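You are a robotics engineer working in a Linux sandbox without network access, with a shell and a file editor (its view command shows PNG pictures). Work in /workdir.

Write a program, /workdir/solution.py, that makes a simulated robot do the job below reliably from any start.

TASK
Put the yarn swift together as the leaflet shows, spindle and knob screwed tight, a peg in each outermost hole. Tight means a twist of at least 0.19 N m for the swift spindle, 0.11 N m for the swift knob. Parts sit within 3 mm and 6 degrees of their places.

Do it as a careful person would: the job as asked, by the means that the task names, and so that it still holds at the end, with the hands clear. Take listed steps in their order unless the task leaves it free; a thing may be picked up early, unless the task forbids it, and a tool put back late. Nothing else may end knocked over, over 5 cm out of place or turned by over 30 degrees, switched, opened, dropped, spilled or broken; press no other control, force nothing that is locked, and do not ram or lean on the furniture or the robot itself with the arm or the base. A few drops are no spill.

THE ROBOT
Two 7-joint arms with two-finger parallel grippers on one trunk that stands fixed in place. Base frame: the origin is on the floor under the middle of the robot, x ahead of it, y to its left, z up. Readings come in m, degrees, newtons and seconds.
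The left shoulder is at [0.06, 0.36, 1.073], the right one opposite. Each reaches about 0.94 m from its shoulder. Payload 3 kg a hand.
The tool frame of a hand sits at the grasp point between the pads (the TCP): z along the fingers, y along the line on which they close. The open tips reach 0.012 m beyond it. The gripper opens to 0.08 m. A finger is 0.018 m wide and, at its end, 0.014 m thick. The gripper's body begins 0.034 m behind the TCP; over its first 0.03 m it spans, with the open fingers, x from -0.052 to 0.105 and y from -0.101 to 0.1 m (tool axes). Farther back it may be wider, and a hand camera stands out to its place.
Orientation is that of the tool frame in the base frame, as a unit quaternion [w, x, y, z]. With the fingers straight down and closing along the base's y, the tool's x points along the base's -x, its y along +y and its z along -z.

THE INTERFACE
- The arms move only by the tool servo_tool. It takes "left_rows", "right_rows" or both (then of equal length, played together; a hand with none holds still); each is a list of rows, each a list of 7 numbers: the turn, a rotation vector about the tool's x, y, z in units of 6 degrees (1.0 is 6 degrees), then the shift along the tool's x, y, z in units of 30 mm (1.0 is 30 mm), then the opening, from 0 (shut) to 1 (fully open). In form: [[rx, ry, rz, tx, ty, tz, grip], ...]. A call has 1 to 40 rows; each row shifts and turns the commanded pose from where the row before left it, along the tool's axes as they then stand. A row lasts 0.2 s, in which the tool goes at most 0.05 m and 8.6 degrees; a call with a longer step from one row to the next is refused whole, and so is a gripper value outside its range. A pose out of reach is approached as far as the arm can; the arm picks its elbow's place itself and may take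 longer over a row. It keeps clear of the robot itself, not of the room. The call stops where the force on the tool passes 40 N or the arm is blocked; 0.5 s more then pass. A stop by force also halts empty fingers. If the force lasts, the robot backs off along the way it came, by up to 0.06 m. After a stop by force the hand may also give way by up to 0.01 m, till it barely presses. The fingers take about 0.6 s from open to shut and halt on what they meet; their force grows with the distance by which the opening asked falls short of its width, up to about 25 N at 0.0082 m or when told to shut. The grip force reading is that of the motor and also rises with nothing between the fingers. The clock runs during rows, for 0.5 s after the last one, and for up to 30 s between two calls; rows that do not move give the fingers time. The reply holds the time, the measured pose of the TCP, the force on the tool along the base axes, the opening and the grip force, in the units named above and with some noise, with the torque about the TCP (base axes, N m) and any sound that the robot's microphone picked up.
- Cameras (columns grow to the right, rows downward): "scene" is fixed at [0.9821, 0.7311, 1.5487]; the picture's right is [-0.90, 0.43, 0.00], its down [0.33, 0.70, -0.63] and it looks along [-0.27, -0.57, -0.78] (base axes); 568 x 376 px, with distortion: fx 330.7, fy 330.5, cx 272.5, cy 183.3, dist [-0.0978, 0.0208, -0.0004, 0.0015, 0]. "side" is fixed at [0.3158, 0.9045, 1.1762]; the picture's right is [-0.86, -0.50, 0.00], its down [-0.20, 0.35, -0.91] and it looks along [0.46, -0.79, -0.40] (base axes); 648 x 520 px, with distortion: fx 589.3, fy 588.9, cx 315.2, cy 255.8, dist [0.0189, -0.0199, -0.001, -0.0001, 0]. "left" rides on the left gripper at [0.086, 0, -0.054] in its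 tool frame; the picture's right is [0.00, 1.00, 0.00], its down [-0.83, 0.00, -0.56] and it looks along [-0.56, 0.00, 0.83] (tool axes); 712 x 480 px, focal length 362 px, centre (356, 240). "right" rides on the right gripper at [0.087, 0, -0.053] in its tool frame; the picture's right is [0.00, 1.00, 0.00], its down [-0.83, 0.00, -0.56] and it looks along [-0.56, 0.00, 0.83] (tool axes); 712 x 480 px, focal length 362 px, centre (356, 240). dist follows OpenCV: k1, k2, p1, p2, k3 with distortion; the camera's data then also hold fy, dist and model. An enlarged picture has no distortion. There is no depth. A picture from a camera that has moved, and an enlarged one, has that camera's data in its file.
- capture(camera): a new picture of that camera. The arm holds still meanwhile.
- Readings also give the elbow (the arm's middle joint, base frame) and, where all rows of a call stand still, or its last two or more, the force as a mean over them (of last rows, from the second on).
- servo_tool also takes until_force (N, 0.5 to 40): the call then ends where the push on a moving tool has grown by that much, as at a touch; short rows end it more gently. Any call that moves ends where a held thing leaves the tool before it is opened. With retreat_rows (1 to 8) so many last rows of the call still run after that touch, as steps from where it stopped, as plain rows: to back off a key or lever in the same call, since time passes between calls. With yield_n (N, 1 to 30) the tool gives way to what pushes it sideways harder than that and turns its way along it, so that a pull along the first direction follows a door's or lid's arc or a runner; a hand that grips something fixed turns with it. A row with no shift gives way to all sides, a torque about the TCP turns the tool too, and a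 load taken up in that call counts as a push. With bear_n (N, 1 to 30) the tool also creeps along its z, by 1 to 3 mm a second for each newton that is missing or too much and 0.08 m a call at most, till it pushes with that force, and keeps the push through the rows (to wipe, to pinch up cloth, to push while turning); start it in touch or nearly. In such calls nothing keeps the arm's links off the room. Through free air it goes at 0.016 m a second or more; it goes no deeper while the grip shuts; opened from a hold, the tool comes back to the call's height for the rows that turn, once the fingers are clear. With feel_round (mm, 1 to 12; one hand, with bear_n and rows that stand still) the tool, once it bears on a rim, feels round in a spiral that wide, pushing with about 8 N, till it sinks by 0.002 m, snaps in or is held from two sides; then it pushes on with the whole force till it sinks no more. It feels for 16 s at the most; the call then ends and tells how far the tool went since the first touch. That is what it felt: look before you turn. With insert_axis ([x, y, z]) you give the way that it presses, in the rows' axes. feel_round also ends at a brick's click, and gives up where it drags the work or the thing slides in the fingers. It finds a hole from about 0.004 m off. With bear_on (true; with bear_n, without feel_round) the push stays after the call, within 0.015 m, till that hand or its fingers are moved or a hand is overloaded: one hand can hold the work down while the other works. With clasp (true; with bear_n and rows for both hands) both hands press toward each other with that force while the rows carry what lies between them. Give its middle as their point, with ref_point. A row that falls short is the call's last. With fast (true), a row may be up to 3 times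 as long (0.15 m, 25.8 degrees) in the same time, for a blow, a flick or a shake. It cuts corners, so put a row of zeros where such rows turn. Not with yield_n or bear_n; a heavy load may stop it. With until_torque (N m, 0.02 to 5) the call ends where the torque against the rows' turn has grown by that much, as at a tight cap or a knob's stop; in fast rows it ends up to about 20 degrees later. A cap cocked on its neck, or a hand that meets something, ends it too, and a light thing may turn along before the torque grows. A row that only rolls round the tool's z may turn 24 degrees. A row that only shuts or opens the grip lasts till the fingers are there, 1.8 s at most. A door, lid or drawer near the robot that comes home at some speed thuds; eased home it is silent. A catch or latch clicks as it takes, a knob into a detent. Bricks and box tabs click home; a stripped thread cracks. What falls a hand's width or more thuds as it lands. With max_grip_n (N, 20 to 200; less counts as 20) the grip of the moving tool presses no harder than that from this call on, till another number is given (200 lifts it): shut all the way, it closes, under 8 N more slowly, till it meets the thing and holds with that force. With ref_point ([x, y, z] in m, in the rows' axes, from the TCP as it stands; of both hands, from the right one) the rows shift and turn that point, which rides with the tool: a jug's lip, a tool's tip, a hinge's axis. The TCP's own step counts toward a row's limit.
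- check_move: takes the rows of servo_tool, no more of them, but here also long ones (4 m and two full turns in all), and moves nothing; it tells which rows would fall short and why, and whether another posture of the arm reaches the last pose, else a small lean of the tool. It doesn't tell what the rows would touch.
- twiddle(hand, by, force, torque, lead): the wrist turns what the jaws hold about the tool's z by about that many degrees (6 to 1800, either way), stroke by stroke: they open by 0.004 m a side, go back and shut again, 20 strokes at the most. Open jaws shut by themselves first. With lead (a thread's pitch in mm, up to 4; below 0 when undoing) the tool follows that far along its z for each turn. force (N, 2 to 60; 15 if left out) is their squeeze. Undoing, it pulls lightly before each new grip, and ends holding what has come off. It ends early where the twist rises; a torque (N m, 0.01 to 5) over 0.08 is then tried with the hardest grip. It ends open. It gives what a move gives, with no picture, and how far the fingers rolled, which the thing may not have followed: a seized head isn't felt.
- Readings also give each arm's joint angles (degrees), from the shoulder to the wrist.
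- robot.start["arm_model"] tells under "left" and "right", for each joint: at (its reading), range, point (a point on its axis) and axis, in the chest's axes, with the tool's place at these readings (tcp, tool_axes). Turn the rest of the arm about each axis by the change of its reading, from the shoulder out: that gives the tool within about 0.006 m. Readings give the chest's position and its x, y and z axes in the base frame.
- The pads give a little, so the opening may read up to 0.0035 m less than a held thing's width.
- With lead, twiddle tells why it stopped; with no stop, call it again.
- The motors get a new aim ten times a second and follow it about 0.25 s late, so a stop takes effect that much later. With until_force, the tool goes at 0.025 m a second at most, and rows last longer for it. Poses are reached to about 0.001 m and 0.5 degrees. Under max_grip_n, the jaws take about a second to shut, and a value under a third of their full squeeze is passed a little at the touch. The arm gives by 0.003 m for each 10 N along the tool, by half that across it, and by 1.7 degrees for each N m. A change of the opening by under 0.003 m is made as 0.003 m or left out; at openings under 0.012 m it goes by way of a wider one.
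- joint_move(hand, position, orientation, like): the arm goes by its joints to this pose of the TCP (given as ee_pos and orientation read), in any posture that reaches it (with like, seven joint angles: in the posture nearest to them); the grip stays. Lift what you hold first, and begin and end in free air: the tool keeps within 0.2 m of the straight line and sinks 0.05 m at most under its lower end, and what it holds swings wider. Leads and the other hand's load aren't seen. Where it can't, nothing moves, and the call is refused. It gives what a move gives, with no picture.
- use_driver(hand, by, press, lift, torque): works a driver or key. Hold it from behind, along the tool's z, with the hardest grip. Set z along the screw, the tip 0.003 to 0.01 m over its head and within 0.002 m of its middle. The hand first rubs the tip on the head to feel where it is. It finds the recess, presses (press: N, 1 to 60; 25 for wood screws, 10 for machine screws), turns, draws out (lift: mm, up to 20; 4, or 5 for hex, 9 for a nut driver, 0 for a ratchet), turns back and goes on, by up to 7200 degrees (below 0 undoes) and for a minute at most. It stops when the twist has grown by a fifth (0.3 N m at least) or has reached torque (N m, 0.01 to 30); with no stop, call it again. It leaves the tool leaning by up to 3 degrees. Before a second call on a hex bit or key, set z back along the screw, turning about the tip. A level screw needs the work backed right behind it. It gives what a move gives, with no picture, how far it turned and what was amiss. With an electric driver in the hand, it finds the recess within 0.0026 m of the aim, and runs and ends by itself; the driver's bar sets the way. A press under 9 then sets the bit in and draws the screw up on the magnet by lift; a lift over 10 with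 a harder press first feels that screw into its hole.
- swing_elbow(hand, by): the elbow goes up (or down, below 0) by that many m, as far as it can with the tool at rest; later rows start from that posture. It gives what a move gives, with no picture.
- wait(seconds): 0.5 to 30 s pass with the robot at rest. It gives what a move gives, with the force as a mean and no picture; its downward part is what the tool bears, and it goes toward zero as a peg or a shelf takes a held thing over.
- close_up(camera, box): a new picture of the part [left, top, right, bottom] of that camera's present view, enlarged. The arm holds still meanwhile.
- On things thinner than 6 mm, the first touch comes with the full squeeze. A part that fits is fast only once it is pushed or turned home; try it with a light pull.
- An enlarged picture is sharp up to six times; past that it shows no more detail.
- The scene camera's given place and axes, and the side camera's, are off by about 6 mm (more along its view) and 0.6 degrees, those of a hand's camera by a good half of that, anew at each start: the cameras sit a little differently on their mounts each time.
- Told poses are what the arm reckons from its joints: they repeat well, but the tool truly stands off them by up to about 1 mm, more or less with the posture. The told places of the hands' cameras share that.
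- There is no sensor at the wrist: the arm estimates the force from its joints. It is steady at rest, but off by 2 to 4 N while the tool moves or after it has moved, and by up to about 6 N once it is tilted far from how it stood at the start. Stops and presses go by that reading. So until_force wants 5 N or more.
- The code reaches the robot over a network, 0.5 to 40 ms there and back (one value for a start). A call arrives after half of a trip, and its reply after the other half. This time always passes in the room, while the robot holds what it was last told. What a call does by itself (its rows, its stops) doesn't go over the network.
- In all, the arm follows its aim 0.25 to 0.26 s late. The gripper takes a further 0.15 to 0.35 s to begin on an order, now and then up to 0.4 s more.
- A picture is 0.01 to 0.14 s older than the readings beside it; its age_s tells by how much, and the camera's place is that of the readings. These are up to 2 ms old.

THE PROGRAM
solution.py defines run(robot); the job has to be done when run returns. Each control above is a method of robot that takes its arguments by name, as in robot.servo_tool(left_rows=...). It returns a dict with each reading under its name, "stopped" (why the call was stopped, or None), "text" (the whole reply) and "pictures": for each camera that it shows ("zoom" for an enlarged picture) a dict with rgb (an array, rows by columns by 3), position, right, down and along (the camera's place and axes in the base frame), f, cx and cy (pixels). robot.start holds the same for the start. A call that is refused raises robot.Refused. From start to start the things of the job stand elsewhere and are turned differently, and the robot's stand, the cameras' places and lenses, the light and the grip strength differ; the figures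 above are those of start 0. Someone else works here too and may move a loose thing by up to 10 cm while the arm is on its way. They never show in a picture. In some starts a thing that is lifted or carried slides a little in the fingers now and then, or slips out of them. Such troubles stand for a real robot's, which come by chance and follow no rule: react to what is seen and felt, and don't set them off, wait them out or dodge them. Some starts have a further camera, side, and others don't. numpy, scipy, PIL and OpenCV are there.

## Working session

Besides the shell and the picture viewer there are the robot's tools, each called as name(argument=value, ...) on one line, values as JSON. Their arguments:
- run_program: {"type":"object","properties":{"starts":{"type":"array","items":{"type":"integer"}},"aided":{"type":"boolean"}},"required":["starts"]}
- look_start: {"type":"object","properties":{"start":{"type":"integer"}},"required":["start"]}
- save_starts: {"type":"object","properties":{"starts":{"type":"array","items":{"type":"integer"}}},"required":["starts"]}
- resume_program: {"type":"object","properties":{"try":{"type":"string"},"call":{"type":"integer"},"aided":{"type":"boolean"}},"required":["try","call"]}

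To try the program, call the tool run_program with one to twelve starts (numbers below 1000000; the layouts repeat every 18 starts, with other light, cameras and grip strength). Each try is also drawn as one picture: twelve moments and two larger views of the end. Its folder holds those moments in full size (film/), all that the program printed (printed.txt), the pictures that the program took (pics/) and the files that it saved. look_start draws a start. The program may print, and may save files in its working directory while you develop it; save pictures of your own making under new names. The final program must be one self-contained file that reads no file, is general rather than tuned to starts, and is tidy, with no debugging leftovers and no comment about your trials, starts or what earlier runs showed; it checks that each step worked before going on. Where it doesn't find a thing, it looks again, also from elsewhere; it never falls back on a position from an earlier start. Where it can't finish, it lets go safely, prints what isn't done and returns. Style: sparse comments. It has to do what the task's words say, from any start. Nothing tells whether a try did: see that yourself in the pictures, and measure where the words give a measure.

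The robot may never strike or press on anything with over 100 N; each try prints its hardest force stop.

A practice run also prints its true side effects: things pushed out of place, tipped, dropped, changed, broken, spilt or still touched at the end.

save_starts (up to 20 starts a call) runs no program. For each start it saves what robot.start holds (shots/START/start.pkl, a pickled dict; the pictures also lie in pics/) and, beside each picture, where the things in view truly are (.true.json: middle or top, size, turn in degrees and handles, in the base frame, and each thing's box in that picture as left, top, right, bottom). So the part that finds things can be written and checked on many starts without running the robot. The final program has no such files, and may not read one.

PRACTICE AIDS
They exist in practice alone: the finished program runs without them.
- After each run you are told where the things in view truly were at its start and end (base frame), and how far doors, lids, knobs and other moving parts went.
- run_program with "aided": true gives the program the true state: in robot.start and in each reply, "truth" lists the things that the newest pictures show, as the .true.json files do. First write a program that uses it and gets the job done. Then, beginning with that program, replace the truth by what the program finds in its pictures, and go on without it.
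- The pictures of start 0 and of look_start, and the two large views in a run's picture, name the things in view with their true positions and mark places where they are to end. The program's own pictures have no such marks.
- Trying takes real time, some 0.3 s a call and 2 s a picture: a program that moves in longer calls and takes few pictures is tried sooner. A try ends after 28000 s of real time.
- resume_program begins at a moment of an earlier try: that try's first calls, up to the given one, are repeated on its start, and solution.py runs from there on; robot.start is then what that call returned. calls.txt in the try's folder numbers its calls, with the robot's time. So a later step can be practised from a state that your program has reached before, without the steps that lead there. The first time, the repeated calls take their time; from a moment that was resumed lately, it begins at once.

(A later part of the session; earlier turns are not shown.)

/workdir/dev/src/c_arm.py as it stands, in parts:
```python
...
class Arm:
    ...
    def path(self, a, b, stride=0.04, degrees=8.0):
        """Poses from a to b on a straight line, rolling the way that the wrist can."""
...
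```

run_program(starts=[54,55,57,58,60,62,64,67,68,69,71,74], aided=true)

```text
start 54: the program ran to its end; ended at 1086 s after 714 calls; force stops 0; side effects: none; picture: runs/035_start54/film.png
truly, at the start (base frame, m): cross foot middle [0.755, -0.077, 0.74], turned 0.0 degrees; spacer ring middle [0.578, 0.221, 0.739], turned 174.0 degrees; lower arm middle [0.755, 0.418, 0.738], turned 0.0 degrees; upper arm middle [0.755, 0.493, 0.738], turned 0.0 degrees; yarn peg middle [0.695, -0.162, 0.774], turned -90.0 degrees; yarn peg middle [0.755, -0.162, 0.774], turned -90.0 degrees; yarn peg middle [0.815, -0.162, 0.774], turned -90.0 degrees; yarn peg middle [0.875, -0.162, 0.774], turned -90.0 degrees; swift spindle middle [0.591, -0.085, 0.74], turned -132.0 degrees; swift knob middle [0.813, 0.012, 0.74], turned -22.0 degrees; swift base middle [0.755, 0.168, 0.74], turned -90.0 degrees; swift board middle [0.755, 0.168, 0.73], turned -90.0 degrees
truly, at the end (base frame, m): cross foot middle [0.769, 0.161, 0.74], turned -15.0 degrees; spacer ring middle [0.769, 0.161, 0.775], turned -76.0 degrees; lower arm middle [0.769, 0.161, 0.794], turned -105.0 degrees; upper arm middle [0.769, 0.161, 0.794], turned 164.0 degrees; yarn peg middle [0.81, 0.315, 0.835], turned 93.0 degrees; yarn peg middle [0.923, 0.115, 0.835], turned 147.0 degrees; yarn peg middle [0.728, 0.006, 0.835], turned 55.0 degrees; yarn peg middle [0.615, 0.205, 0.835], turned -37.0 degrees; swift spindle middle [0.769, 0.161, 0.773], turned 14.0 degrees; swift knob middle [0.769, 0.161, 0.815], turned 79.0 degrees; napkin middle [0.854, 0.655, 0.739], its own corners [[0.776, 0.746, 0.725], [0.782, 0.582, 0.725], [0.928, 0.57, 0.736], [0.922, 0.715, 0.725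]], 35% lying open; white bin middle [0.852, 0.655, 0.74], turned -90.0 degrees
Trying again: the ring is not where it was.
Trying again: the swift is not as the leaflet shows it.
calls 714 pics 165 sim 1086.2 real 2592 cpu 127

start 55: the program ran to its end; ended at 1035 s after 703 calls; force stops 0; side effects: none; picture: runs/035_start55/film.png
truly, at the start (base frame, m): cross foot middle [0.755, -0.077, 0.74], turned 0.0 degrees; spacer ring middle [0.604, 0.185, 0.739], turned -61.0 degrees; lower arm middle [0.755, 0.418, 0.738], turned 0.0 degrees; upper arm middle [0.773, 0.485, 0.738], turned -180.0 degrees; yarn peg middle [0.695, -0.162, 0.774], turned -90.0 degrees; yarn peg middle [0.755, -0.162, 0.774], turned -90.0 degrees; yarn peg middle [0.815, -0.162, 0.774], turned -90.0 degrees; yarn peg middle [0.875, -0.162, 0.774], turned -90.0 degrees; swift spindle middle [0.573, -0.109, 0.739], turned 168.0 degrees; swift knob middle [0.765, -0.007, 0.74], turned 109.0 degrees; swift base middle [0.755, 0.168, 0.74], turned -90.0 degrees; swift board middle [0.755, 0.168, 0.73], turned -90.0 degrees
truly, at the end (base frame, m): cross foot middle [0.74, 0.172, 0.74], turned -5.0 degrees; spacer ring middle [0.739, 0.172, 0.775], turned 109.0 degrees; lower arm middle [0.74, 0.171, 0.794], turned -95.0 degrees; upper arm middle [0.74, 0.171, 0.794], turned -4.0 degrees; yarn peg middle [0.755, 0.331, 0.835], turned 87.0 degrees; yarn peg middle [0.9, 0.16, 0.834], turned 156.0 degrees; yarn peg middle [0.725, 0.012, 0.835], turned 64.0 degrees; yarn peg middle [0.581, 0.183, 0.836], turned -5.0 degrees; swift spindle middle [0.74, 0.172, 0.773], turned 7.0 degrees; swift knob middle [0.74, 0.172, 0.815], turned 15.0 degrees; napkin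 middle [0.854, 0.655, 0.739], its own corners [[0.776, 0.746, 0.725], [0.782, 0.582, 0.725], [0.929, 0.57, 0.736], [0.922, 0.715, 0.725]], 35% lying open; white bin middle [0.852, 0.655, 0.74], turned -90.0 degrees
calls 703 pics 161 sim 1034.8 real 2670 cpu 120

start 57: the program ran to its end; ended at 968 s after 643 calls; force stops 0; side effects: none; picture: runs/035_start57/film.png
truly, at the start (base frame, m): cross foot middle [0.755, -0.077, 0.74], turned 0.0 degrees; spacer ring middle [0.633, 0.176, 0.739], turned -6.0 degrees; lower arm middle [0.755, 0.418, 0.738], turned 0.0 degrees; upper arm middle [0.755, 0.493, 0.738], turned 0.0 degrees; yarn peg middle [0.695, -0.162, 0.774], turned -90.0 degrees; yarn peg middle [0.755, -0.162, 0.774], turned -90.0 degrees; yarn peg middle [0.815, -0.162, 0.774], turned -90.0 degrees; yarn peg middle [0.875, -0.162, 0.774], turned -90.0 degrees; swift spindle middle [0.716, -0.009, 0.74], turned -145.0 degrees; swift knob middle [0.603, 0.01, 0.74], turned -84.0 degrees; swift base middle [0.755, 0.168, 0.74], turned -90.0 degrees; swift board middle [0.755, 0.168, 0.73], turned -90.0 degrees
truly, at the end (base frame, m): cross foot middle [0.745, 0.171, 0.74], turned -14.0 degrees; spacer ring middle [0.745, 0.172, 0.775], turned 149.0 degrees; lower arm middle [0.744, 0.171, 0.794], turned -106.0 degrees; upper arm middle [0.744, 0.172, 0.794], turned 165.0 degrees; yarn peg middle [0.789, 0.326, 0.835], turned 111.0 degrees; yarn peg middle [0.898, 0.13, 0.836], turned 129.0 degrees; yarn peg middle [0.7, 0.018, 0.835], turned 56.0 degrees; yarn peg middle [0.589, 0.214, 0.834], turned -36.0 degrees; swift spindle middle [0.745, 0.171, 0.773], turned 14.0 degrees; swift knob middle [0.745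, 0.171, 0.815], turned -42.0 degrees; napkin middle [0.854, 0.655, 0.739], its own corners [[0.776, 0.746, 0.725], [0.782, 0.582, 0.725], [0.929, 0.57, 0.736], [0.922, 0.715, 0.725]], 35% lying open; white bin middle [0.852, 0.655, 0.74], turned -90.0 degrees
calls 643 pics 153 sim 968.2 real 2271 cpu 116

start 58: the program ran to its end; ended at 1100 s after 766 calls; force stops 0; side effects: none; picture: runs/035_start58/film.png
truly, at the start (base frame, m): cross foot middle [0.755, -0.077, 0.74], turned 0.0 degrees; spacer ring middle [0.635, 0.249, 0.739], turned -123.0 degrees; lower arm middle [0.755, 0.418, 0.738], turned 0.0 degrees; upper arm middle [0.71, 0.506, 0.738], turned 7.0 degrees; yarn peg middle [0.695, -0.162, 0.774], turned -90.0 degrees; yarn peg middle [0.755, -0.162, 0.774], turned -90.0 degrees; yarn peg middle [0.815, -0.162, 0.774], turned -90.0 degrees; yarn peg middle [0.875, -0.162, 0.774], turned -90.0 degrees; swift spindle middle [0.594, 0.005, 0.74], turned -151.0 degrees; swift knob middle [0.68, -0.002, 0.74], turned 139.0 degrees; swift base middle [0.755, 0.168, 0.74], turned -90.0 degrees; swift board middle [0.755, 0.168, 0.73], turned -90.0 degrees
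truly, at the end (base frame, m): cross foot middle [0.771, 0.17, 0.74], turned -7.0 degrees; spacer ring middle [0.772, 0.17, 0.775], turned 45.0 degrees; lower arm middle [0.772, 0.169, 0.794], turned -96.0 degrees; upper arm middle [0.772, 0.169, 0.794], turned 173.0 degrees; yarn peg middle [0.789, 0.329, 0.835], turned 86.0 degrees; yarn peg middle [0.931, 0.149, 0.835], turned 165.0 degrees; yarn peg middle [0.755, 0.011, 0.835], turned 66.0 degrees; yarn peg middle [0.614, 0.19, 0.835], turned -27.0 degrees; swift spindle middle [0.772, 0.17, 0.773], turned 41.0 degrees; swift knob middle [0.772, 0.17, 0.815], turned 27.0 degrees; napkin middle [0.854, 0.655, 0.739], its own corners [[0.776, 0.746, 0.725], [0.782, 0.582, 0.725], [0.929, 0.57, 0.736], [0.922, 0.715, 0.725]], 35% lying open; white bin middle [0.852, 0.655, 0.74], turned -90.0 degrees
calls 766 pics 178 sim 1100.5 real 2691 cpu 122

start 60: the program ran to its end; ended at 1032 s after 669 calls; force stops 0; side effects: none; picture: runs/035_start60/film.png
truly, at the start (base frame, m): cross foot middle [0.755, -0.077, 0.74], turned 0.0 degrees; spacer ring middle [0.555, 0.329, 0.738], turned 63.0 degrees; lower arm middle [0.755, 0.418, 0.738], turned 0.0 degrees; upper arm middle [0.755, 0.493, 0.738], turned 0.0 degrees; yarn peg middle [0.695, -0.162, 0.774], turned -90.0 degrees; yarn peg middle [0.755, -0.162, 0.774], turned -90.0 degrees; yarn peg middle [0.815, -0.162, 0.774], turned -90.0 degrees; yarn peg middle [0.875, -0.162, 0.774], turned -90.0 degrees; swift spindle middle [0.771, -0.008, 0.74], turned -120.0 degrees; swift knob middle [0.581, -0.075, 0.74], turned -103.0 degrees; swift base middle [0.755, 0.168, 0.74], turned -90.0 degrees; swift board middle [0.755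, 0.168, 0.73], turned -90.0 degrees
truly, at the end (base frame, m): cross foot middle [0.744, 0.165, 0.74], turned -6.0 degrees; spacer ring middle [0.744, 0.164, 0.775], turned -71.0 degrees; lower arm middle [0.745, 0.164, 0.794], turned -98.0 degrees; upper arm middle [0.745, 0.164, 0.794], turned 173.0 degrees; yarn peg middle [0.768, 0.322, 0.835], turned 101.0 degrees; yarn peg middle [0.904, 0.144, 0.834], turned 136.0 degrees; yarn peg middle [0.722, 0.005, 0.835], turned 64.0 degrees; yarn peg middle [0.586, 0.184, 0.836], turned -8.0 degrees; swift spindle middle [0.744, 0.164, 0.773], turned 43.0 degrees; swift knob middle [0.744, 0.164, 0.815], turned -54.0 degrees; napkin middle [0.854, 0.655, 0.739], its own corners [[0.776, 0.746, 0.725], [0.782, 0.582, 0.725], [0.929, 0.57, 0.736], [0.922, 0.715, 0.725]], 35% lying open; white bin middle [0.852, 0.655, 0.74], turned -90.0 degrees
truly, parts that move: shipping carton back bottom flap turns from 90 (shut) to 0 (open) degrees: 0 at the start, 0 to 0 on the way, 0 at the end; shipping carton right bottom flap turns from 90 (shut) to 0 (open) degrees: -0 at the start, -0 to -0 on the way, -0 at the end
calls 669 pics 158 sim 1031.6 real 2502 cpu 113

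start 62: the program ran to its end; ended at 1128 s after 750 calls; force stops 0; side effects: none; picture: runs/035_start62/film.png
truly, at the start (base frame, m): cross foot middle [0.669, -0.066, 0.74], turned -5.0 degrees; spacer ring middle [0.652, 0.166, 0.739], turned 125.0 degrees; lower arm middle [0.755, 0.418, 0.738], turned 0.0 degrees; upper arm middle [0.809, 0.504, 0.738], turned 175.0 degrees; yarn peg middle [0.695, -0.162, 0.774], turned -90.0 degrees; yarn peg middle [0.755, -0.162, 0.774], turned -90.0 degrees; yarn peg middle [0.815, -0.162, 0.774], turned -90.0 degrees; yarn peg middle [0.875, -0.162, 0.774], turned -90.0 degrees; swift spindle middle [0.695, 0.008, 0.74], turned -157.0 degrees; swift knob middle [0.635, -0.002, 0.74], turned -90.0 degrees; swift base middle [0.755, 0.168, 0.74], turned -90.0 degrees; swift board middle [0.755, 0.168, 0.73], turned -90.0 degrees
truly, at the end (base frame, m): cross foot middle [0.769, 0.153, 0.74], turned -13.0 degrees; spacer ring middle [0.769, 0.153, 0.775], turned -68.0 degrees; lower arm middle [0.769, 0.152, 0.794], turned -103.0 degrees; upper arm middle [0.77, 0.153, 0.794], turned -14.0 degrees; yarn peg middle [0.805, 0.308, 0.835], turned 94.0 degrees; yarn peg middle [0.926, 0.118, 0.834], turned 150.0 degrees; yarn peg middle [0.737, -0.004, 0.835], turned 57.0 degrees; yarn peg middle [0.615, 0.191, 0.836], turned -34.0 degrees; swift spindle middle [0.769, 0.153, 0.773], turned 17.0 degrees; swift knob middle [0.769, 0.153, 0.815], turned -30.0 degrees; napkin middle [0.854, 0.655, 0.739], its own corners [[0.776, 0.746, 0.725], [0.782, 0.582, 0.725], [0.929, 0.57, 0.736], [0.922, 0.715, 0.725]], 35% lying open; white bin middle [0.852, 0.655, 0.74], turned -90.0 degrees
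Trying again: the foot is not down in its place.
Trying again: the swift is not as the leaflet shows it.
calls 750 pics 176 sim 1127.6 real 2729 cpu 129

start 64: the program ran to its end; ended at 1033 s after 668 calls; force stops 0; side effects: none; picture: runs/035_start64/film.png
truly, at the start (base frame, m): cross foot middle [0.708, -0.07, 0.74], turned -3.0 degrees; spacer ring middle [0.675, 0.141, 0.739], turned -137.0 degrees; lower arm middle [0.786, 0.406, 0.738], turned 178.0 degrees; upper arm middle [0.755, 0.493, 0.738], turned 0.0 degrees; yarn peg middle [0.695, -0.162, 0.774], turned -90.0 degrees; yarn peg middle [0.755, -0.162, 0.774], turned -90.0 degrees; yarn peg middle [0.815, -0.162, 0.774], turned -90.0 degrees; yarn peg middle [0.875, -0.162, 0.774], turned -90.0 degrees; swift spindle middle [0.565, -0.173, 0.737], turned -176.0 degrees; swift knob middle [0.586, 0.021, 0.74], turned -73.0 degrees; swift base middle [0.755, 0.168, 0.74], turned -90.0 degrees; swift board middle [0.755, 0.168, 0.73], turned -90.0 degrees
truly, at the end (base frame, m): cross foot middle [0.764, 0.162, 0.74], turned -17.0 degrees; spacer ring middle [0.764, 0.161, 0.775], turned 27.0 degrees; lower arm middle [0.764, 0.161, 0.794], turned 73.0 degrees; upper arm middle [0.764, 0.161, 0.794], turned 163.0 degrees; yarn peg middle [0.812, 0.314, 0.835], turned 88.0 degrees; yarn peg middle [0.917, 0.114, 0.835], turned 145.0 degrees; yarn peg middle [0.716, 0.008, 0.835], turned 54.0 degrees; yarn peg middle [0.611, 0.208, 0.835], turned -39.0 degrees; swift spindle middle [0.764, 0.161, 0.773], turned 28.0 degrees; swift knob middle [0.764, 0.161, 0.815], turned -21.0 degrees; napkin middle [0.854, 0.655, 0.739], its own corners [[0.776, 0.746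, 0.725], [0.782, 0.582, 0.725], [0.929, 0.57, 0.736], [0.922, 0.715, 0.725]], 35% lying open; white bin middle [0.852, 0.655, 0.74], turned -90.0 degrees
calls 668 pics 159 sim 1033.0 real 2613 cpu 131

start 67: the program ran to its end; ended at 909 s after 607 calls; force stops 0; side effects: none; picture: runs/035_start67/film.png
truly, at the start (base frame, m): cross foot middle [0.755, -0.077, 0.74], turned 0.0 degrees; spacer ring middle [0.625, 0.221, 0.739], turned 105.0 degrees; lower arm middle [0.709, 0.399, 0.738], turned -179.0 degrees; upper arm middle [0.755, 0.493, 0.738], turned 0.0 degrees; yarn peg middle [0.695, -0.162, 0.774], turned -90.0 degrees; yarn peg middle [0.755, -0.162, 0.774], turned -90.0 degrees; yarn peg middle [0.815, -0.162, 0.774], turned -90.0 degrees; yarn peg middle [0.875, -0.162, 0.774], turned -90.0 degrees; swift spindle middle [0.572, -0.035, 0.739], turned 165.0 degrees; swift knob middle [0.683, 0.006, 0.74], turned 171.0 degrees; swift base middle [0.755, 0.168, 0.74], turned -90.0 degrees; swift board middle [0.755, 0.168, 0.73], turned -90.0 degrees
truly, at the end (base frame, m): cross foot middle [0.767, 0.164, 0.74], turned -18.0 degrees; spacer ring middle [0.768, 0.163, 0.775], turned -90.0 degrees; lower arm middle [0.768, 0.163, 0.794], turned 70.0 degrees; upper arm middle [0.768, 0.163, 0.794], turned 160.0 degrees; yarn peg middle [0.822, 0.313, 0.835], turned 88.0 degrees; yarn peg middle [0.919, 0.109, 0.834], turned 140.0 degrees; yarn peg middle [0.713, 0.013, 0.835], turned 51.0 degrees; yarn peg middle [0.618, 0.218, 0.836], turned -41.0 degrees; swift spindle middle [0.768, 0.164, 0.773], turned 7.0 degrees; swift knob middle [0.768, 0.164, 0.815], turned 58.0 degrees; napkin middle [0.854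, 0.655, 0.739], its own corners [[0.776, 0.746, 0.725], [0.782, 0.582, 0.725], [0.928, 0.57, 0.736], [0.922, 0.715, 0.725]], 35% lying open; white bin middle [0.852, 0.655, 0.74], turned -90.0 degrees
calls 607 pics 145 sim 908.7 real 2069 cpu 105

start 68: the program ran to its end; ended at 910 s after 614 calls; force stops 0; side effects: none; picture: runs/035_start68/film.png
truly, at the start (base frame, m): cross foot middle [0.755, -0.077, 0.74], turned 0.0 degrees; spacer ring middle [0.57, 0.279, 0.739], turned -18.0 degrees; lower arm middle [0.725, 0.414, 0.738], turned 9.0 degrees; upper arm middle [0.755, 0.493, 0.738], turned 0.0 degrees; yarn peg middle [0.695, -0.162, 0.774], turned -90.0 degrees; yarn peg middle [0.755, -0.162, 0.774], turned -90.0 degrees; yarn peg middle [0.815, -0.162, 0.774], turned -90.0 degrees; yarn peg middle [0.875, -0.162, 0.774], turned -90.0 degrees; swift spindle middle [0.713, -0.022, 0.74], turned -131.0 degrees; swift knob middle [0.613, -0.007, 0.74], turned 14.0 degrees; swift base middle [0.755, 0.168, 0.74], turned -90.0 degrees; swift board middle [0.755, 0.168, 0.73], turned -90.0 degrees
truly, at the end (base frame, m): cross foot middle [0.75, 0.164, 0.74], turned -15.0 degrees; spacer ring middle [0.751, 0.163, 0.775], turned 151.0 degrees; lower arm middle [0.75, 0.163, 0.794], turned -105.0 degrees; upper arm middle [0.75, 0.163, 0.794], turned 165.0 degrees; yarn peg middle [0.792, 0.318, 0.835], turned 91.0 degrees; yarn peg middle [0.902, 0.127, 0.836], turned 150.0 degrees; yarn peg middle [0.708, 0.009, 0.835], turned 37.0 degrees; yarn peg middle [0.595, 0.205, 0.834], turned -37.0 degrees; swift spindle middle [0.751, 0.163, 0.773], turned 14.0 degrees; swift knob middle [0.751, 0.163, 0.815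], turned 103.0 degrees; napkin middle [0.854, 0.655, 0.739], its own corners [[0.776, 0.746, 0.725], [0.782, 0.582, 0.725], [0.929, 0.57, 0.736], [0.922, 0.715, 0.725]], 35% lying open; white bin middle [0.852, 0.655, 0.74], turned -90.0 degrees
calls 614 pics 149 sim 910.1 real 2151 cpu 109

start 69: the program ran to its end; ended at 1017 s after 672 calls; force stops 0; side effects: none; picture: runs/035_start69/film.png
truly, at the start (base frame, m): cross foot middle [0.755, -0.027, 0.74], turned 0.0 degrees; spacer ring middle [0.63, 0.357, 0.739], turned 149.0 degrees; lower arm middle [0.755, 0.468, 0.738], turned 0.0 degrees; upper arm middle [0.746, 0.535, 0.738], turned 0.0 degrees; yarn peg middle [0.695, -0.112, 0.774], turned -90.0 degrees; yarn peg middle [0.755, -0.112, 0.774], turned -90.0 degrees; yarn peg middle [0.815, -0.112, 0.774], turned -90.0 degrees; yarn peg middle [0.875, -0.112, 0.774], turned -90.0 degrees; swift spindle middle [0.637, -0.07, 0.74], turned -175.0 degrees; swift knob middle [0.574, 0.069, 0.74], turned -164.0 degrees; swift base middle [0.755, 0.218, 0.74], turned -90.0 degrees; swift board middle [0.755, 0.218, 0.73], turned -90.0 degrees
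truly, at the end (base frame, m): cross foot middle [0.748, 0.223, 0.74], turned -17.0 degrees; spacer ring middle [0.749, 0.223, 0.775], turned -36.0 degrees; lower arm middle [0.749, 0.223, 0.794], turned -107.0 degrees; upper arm middle [0.749, 0.223, 0.794], turned 163.0 degrees; yarn peg middle [0.795, 0.377, 0.835], turned 89.0 degrees; yarn peg middle [0.903, 0.176, 0.834], turned 146.0 degrees; yarn peg middle [0.703, 0.069, 0.835], turned 55.0 degrees; yarn peg middle [0.596, 0.27, 0.836], turned -52.0 degrees; swift spindle middle [0.749, 0.223, 0.773], turned 11.0 degrees; swift knob middle [0.749, 0.223, 0.815], turned -77.0 degrees; napkin middle [0.854, 0.705, 0.739], its own corners [[0.776, 0.796, 0.725], [0.782, 0.632, 0.725], [0.928, 0.62, 0.736], [0.922, 0.765, 0.725]], 35% lying open; white bin middle [0.852, 0.705, 0.74], turned -90.0 degrees
calls 672 pics 159 sim 1017.1 real 2429 cpu 116

start 71: the program ran to its end; ended at 944 s after 616 calls; force stops 0; side effects: none; picture: runs/035_start71/film.png
truly, at the start (base frame, m): cross foot middle [0.742, -0.083, 0.74], turned -10.0 degrees; spacer ring middle [0.642, 0.22, 0.739], turned -62.0 degrees; lower arm middle [0.755, 0.418, 0.738], turned 0.0 degrees; upper arm middle [0.755, 0.493, 0.738], turned 0.0 degrees; yarn peg middle [0.695, -0.162, 0.774], turned -90.0 degrees; yarn peg middle [0.755, -0.162, 0.774], turned -90.0 degrees; yarn peg middle [0.815, -0.162, 0.774], turned -90.0 degrees; yarn peg middle [0.875, -0.162, 0.774], turned -90.0 degrees; swift spindle middle [0.578, -0.106, 0.74], turned -108.0 degrees; swift knob middle [0.591, 0.005, 0.74], turned -107.0 degrees; swift base middle [0.755, 0.168, 0.74], turned -90.0 degrees; swift board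 middle [0.755, 0.168, 0.73], turned -90.0 degrees
truly, at the end (base frame, m): cross foot middle [0.735, 0.174, 0.74], turned -4.0 degrees; spacer ring middle [0.735, 0.174, 0.775], turned 109.0 degrees; lower arm middle [0.735, 0.174, 0.794], turned -95.0 degrees; upper arm middle [0.735, 0.174, 0.794], turned 176.0 degrees; yarn peg middle [0.749, 0.334, 0.835], turned 87.0 degrees; yarn peg middle [0.895, 0.162, 0.834], turned 137.0 degrees; yarn peg middle [0.721, 0.014, 0.835], turned 67.0 degrees; yarn peg middle [0.576, 0.186, 0.836], turned -4.0 degrees; swift spindle middle [0.735, 0.174, 0.773], turned 42.0 degrees; swift knob middle [0.735, 0.174, 0.815], turned -56.0 degrees; napkin middle [0.854, 0.655, 0.739], its own corners [[0.776, 0.746, 0.725], [0.782, 0.582, 0.725], [0.929, 0.57, 0.736], [0.922, 0.715, 0.725]], 35% lying open; white bin middle [0.852, 0.655, 0.74], turned -90.0 degrees
Trying again: the foot is not down in its place.
calls 616 pics 149 sim 944.1 real 2132 cpu 108

start 74: the program ran to its end; ended at 1066 s after 730 calls; force stops 0; side effects: none; picture: runs/035_start74/film.png
truly, at the start (base frame, m): cross foot middle [0.755, -0.077, 0.74], turned 0.0 degrees; spacer ring middle [0.652, 0.151, 0.739], turned -95.0 degrees; lower arm middle [0.755, 0.418, 0.738], turned 0.0 degrees; upper arm middle [0.755, 0.493, 0.738], turned 0.0 degrees; yarn peg middle [0.695, -0.162, 0.774], turned -90.0 degrees; yarn peg middle [0.755, -0.162, 0.774], turned -90.0 degrees; yarn peg middle [0.815, -0.162, 0.774], turned -90.0 degrees; yarn peg middle [0.875, -0.162, 0.774], turned -90.0 degrees; swift spindle middle [0.711, -0.019, 0.74], turned -177.0 degrees; swift knob middle [0.591, -0.07, 0.74],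 turned -34.0 degrees; swift base middle [0.755, 0.168, 0.74], turned -90.0 degrees; swift board middle [0.755, 0.168, 0.73], turned -90.0 degrees
truly, at the end (base frame, m): cross foot middle [0.772, 0.163, 0.74], turned -9.0 degrees; spacer ring middle [0.773, 0.162, 0.775], turned 71.0 degrees; lower arm middle [0.773, 0.162, 0.794], turned -98.0 degrees; upper arm middle [0.773, 0.162, 0.794], turned 170.0 degrees; yarn peg middle [0.797, 0.316, 0.835], turned 97.0 degrees; yarn peg middle [0.93, 0.135, 0.835], turned 154.0 degrees; yarn peg middle [0.749, 0.004, 0.835], turned 62.0 degrees; yarn peg middle [0.615, 0.19, 0.835], turned -31.0 degrees; swift spindle middle [0.772, 0.163, 0.773], turned 21.0 degrees; swift knob middle [0.772, 0.163, 0.815], turned 29.0 degrees; napkin middle [0.854, 0.655, 0.739], its own corners [[0.776, 0.746, 0.725], [0.782, 0.582, 0.725], [0.929, 0.57, 0.736], [0.922, 0.715, 0.725]], 35% lying open; white bin middle [0.852, 0.655, 0.74], turned -90.0 degrees
calls 730 pics 172 sim 1066.3 real 2690 cpu 131
```

```bash
cd /workdir; cat > dev/pegs.py <<'EOF'
import sys,pickle,glob,os,numpy as np
def load_all(path):
    out=[]; f=open(path,'rb')
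    while True:
        try: out.append(pickle.load(f))
        except EOFError: return out
for run in sys.argv[1:]:
    R=load_all(f'{run}/replies.pkl')[1:]
    T=[r[2]['truth'] for r in R if r[2].get('truth')]
    if not T: continue
    last={}
    for t in T[-9:]:
        for x in t:
            if x['name']=='yarn peg':
                key=[k for k in last if isinstance(k,tuple) and np.hypot(k[0]-x['centre'][0],k[1]-x['centre'][1])<0.05]
                for k in key: del last[k]
                last[tuple(x['centre'][:2])]=x
            else: last[x['name']]=x
    print(os.path.basename(run),'pegs tilt',[v.get('tilt') for k,v in last.items() if isinstance(k,tuple)],{k:last[k].get('tilt') for k in ('lower arm','upper arm','swift knob','swift spindle','spacer ring') if k in last})
EOF
python3 dev/pegs.py runs/034_* runs/035_* runs/029_* runs/028_*
```

```text
034_start20 pegs tilt [0, 0, 0, 0] {'lower arm': 0, 'upper arm': 0, 'swift knob': 0, 'swift spindle': 0, 'spacer ring': 0}
034_start39 pegs tilt [6, 0, 0, 0] {'lower arm': 0, 'upper arm': 0, 'swift knob': 0, 'swift spindle': 0, 'spacer ring': 0}
034_start41 pegs tilt [0, 0, 0, 0] {'lower arm': 0, 'upper arm': 0, 'swift knob': 0, 'swift spindle': 0, 'spacer ring': 0}
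034_start43 pegs tilt [0, 0, 0, 0] {'lower arm': 0, 'upper arm': 0, 'swift knob': 0, 'swift spindle': 0, 'spacer ring': 0}
034_start45 pegs tilt [0, 0, 0, 0] {'lower arm': 0, 'upper arm': 0, 'swift knob': 0, 'swift spindle': 0, 'spacer ring': 0}
034_start47 pegs tilt [0, 0, 0, 0] {'lower arm': 0, 'upper arm': 0, 'swift knob': 0, 'swift spindle': 0, 'spacer ring': 0}
034_start48 pegs tilt [0, 8, 0, 0] {'lower arm': 0, 'upper arm': 0, 'swift knob': 0, 'swift spindle': 0, 'spacer ring': 0}
034_start52 pegs tilt [0, 0, 0, 0] {'lower arm': 0, 'upper arm': 0, 'swift knob': 0, 'swift spindle': 0, 'spacer ring': 0}
035_start54 pegs tilt [0, 0, 0, 0] {'lower arm': 0, 'upper arm': 0, 'swift knob': 0, 'swift spindle': 0, 'spacer ring': 0}
035_start55 pegs tilt [0, 0, 0, 0] {'lower arm': 0, 'upper arm': 0, 'swift knob': 0, 'swift spindle': 0, 'spacer ring': 0}
035_start57 pegs tilt [0, 0, 0, 0] {'lower arm': 0, 'upper arm': 0, 'swift knob': 0, 'swift spindle': 0, 'spacer ring': 0}
035_start58 pegs tilt [0, 0, 0, 0] {'lower arm': 0, 'upper arm': 0, 'swift knob': 0, 'swift spindle': 0, 'spacer ring': 0}
035_start60 pegs tilt [0, 0, 0, 0] {'lower arm': 0, 'upper arm': 0, 'swift knob': 0, 'swift spindle': 0, 'spacer ring': 0}
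035_start62 pegs tilt [0, 5, 5, 0] {'lower arm': 0, 'upper arm': 0, 'swift knob': 0, 'swift spindle': 0, 'spacer ring': 0}
035_start64 pegs tilt [0, 0, 0, 0] {'lower arm': 0, 'upper arm': 0, 'swift knob': 0, 'swift spindle': 0, 'spacer ring': 0}
035_start67 pegs tilt [0, 0, 0, 0] {'lower arm': 0, 'upper arm': 0, 'swift knob': 0, 'swift spindle': 0, 'spacer ring': 0}
035_start68 pegs tilt [0, 8, 0, 0] {'lower arm': 0, 'upper arm': 0, 'swift knob': 0, 'swift spindle': 0, 'spacer ring': 0}
035_start69 pegs tilt [0, 0, 0, 0] {'lower arm': 0, 'upper arm': 0, 'swift knob': 0, 'swift spindle': 0, 'spacer ring': 0}
035_start71 pegs tilt [0, 0, 0, 0] {'lower arm': 0, 'upper arm': 0, 'swift knob': 0, 'swift spindle': 0, 'spacer ring': 0}
035_start74 pegs tilt [6, 0, 0, 0] {'lower arm': 0, 'upper arm': 0, 'swift knob': 0, 'swift spindle': 0, 'spacer ring': 0}
029_start23 pegs tilt [0, 0, 0, 0] {'lower arm': 0, 'upper arm': 0, 'swift knob': 0, 'swift spindle': 0, 'spacer ring': 0}
029_start24 pegs tilt [0, 0, 0, 0] {'lower arm': 0, 'upper arm': 0, 'swift knob': 0, 'swift spindle': 0, 'spacer ring': 0}
029_start26 pegs tilt [8, 0, 0, 0] {'lower arm': 0, 'upper arm': 0, 'swift knob': 0, 'swift spindle': 0, 'spacer ring': 0}
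029_start28 pegs tilt [0, 0, 0, 0] {'lower arm': 0, 'upper arm': 0, 'swift knob': 0, 'swift spindle': 0, 'spacer ring': 0}
029_start31 pegs tilt [0, 0, 0, 0] {'lower arm': 0, 'upper arm': 0, 'swift knob': 0, 'swift spindle': 0, 'spacer ring': 0}
029_start32 pegs tilt [0, 0, 0, 0] {'lower arm': 0, 'upper arm': 0, 'swift knob': 0, 'swift spindle': 0, 'spacer ring': 0}
029_start33 pegs tilt [0, 0, 0, 0] {'lower arm': 0, 'upper arm': 0, 'swift knob': 0, 'swift spindle': 0, 'spacer ring': 0}
029_start35 pegs tilt [0, 0, 0, 0] {'lower arm': 0, 'upper arm': 0, 'swift knob': 0, 'swift spindle': 0, 'spacer ring': 0}
028_start11 pegs tilt [0, 0, 0, 0] {'lower arm': 0, 'upper arm': 0, 'swift knob': 0, 'swift spindle': 0, 'spacer ring': 0}
028_start19 pegs tilt [0, 0, 0, 0] {'lower arm': 0, 'upper arm': 0, 'swift knob': 0, 'swift spindle': 0, 'spacer ring': 0}
028_start21 pegs tilt [0, 0, 0, 0] {'lower arm': 0, 'upper arm': 0, 'swift knob': 0, 'swift spindle': 0, 'spacer ring': 0}
028_start22 pegs tilt [0, 6, 0, 0] {'lower arm': 0, 'upper arm': 0, 'swift knob': 0, 'swift spindle': 0, 'spacer ring': 0}
028_start27 pegs tilt [0, 0, 0, 0] {'lower arm': 0, 'upper arm': 0, 'swift knob': 0, 'swift spindle': 0, 'spacer ring': 0}
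028_start7 pegs tilt [0, 0, 0, 0] {'lower arm': 0, 'upper arm': 0, 'swift knob': 0, 'swift spindle': 0, 'spacer ring': 0}
```

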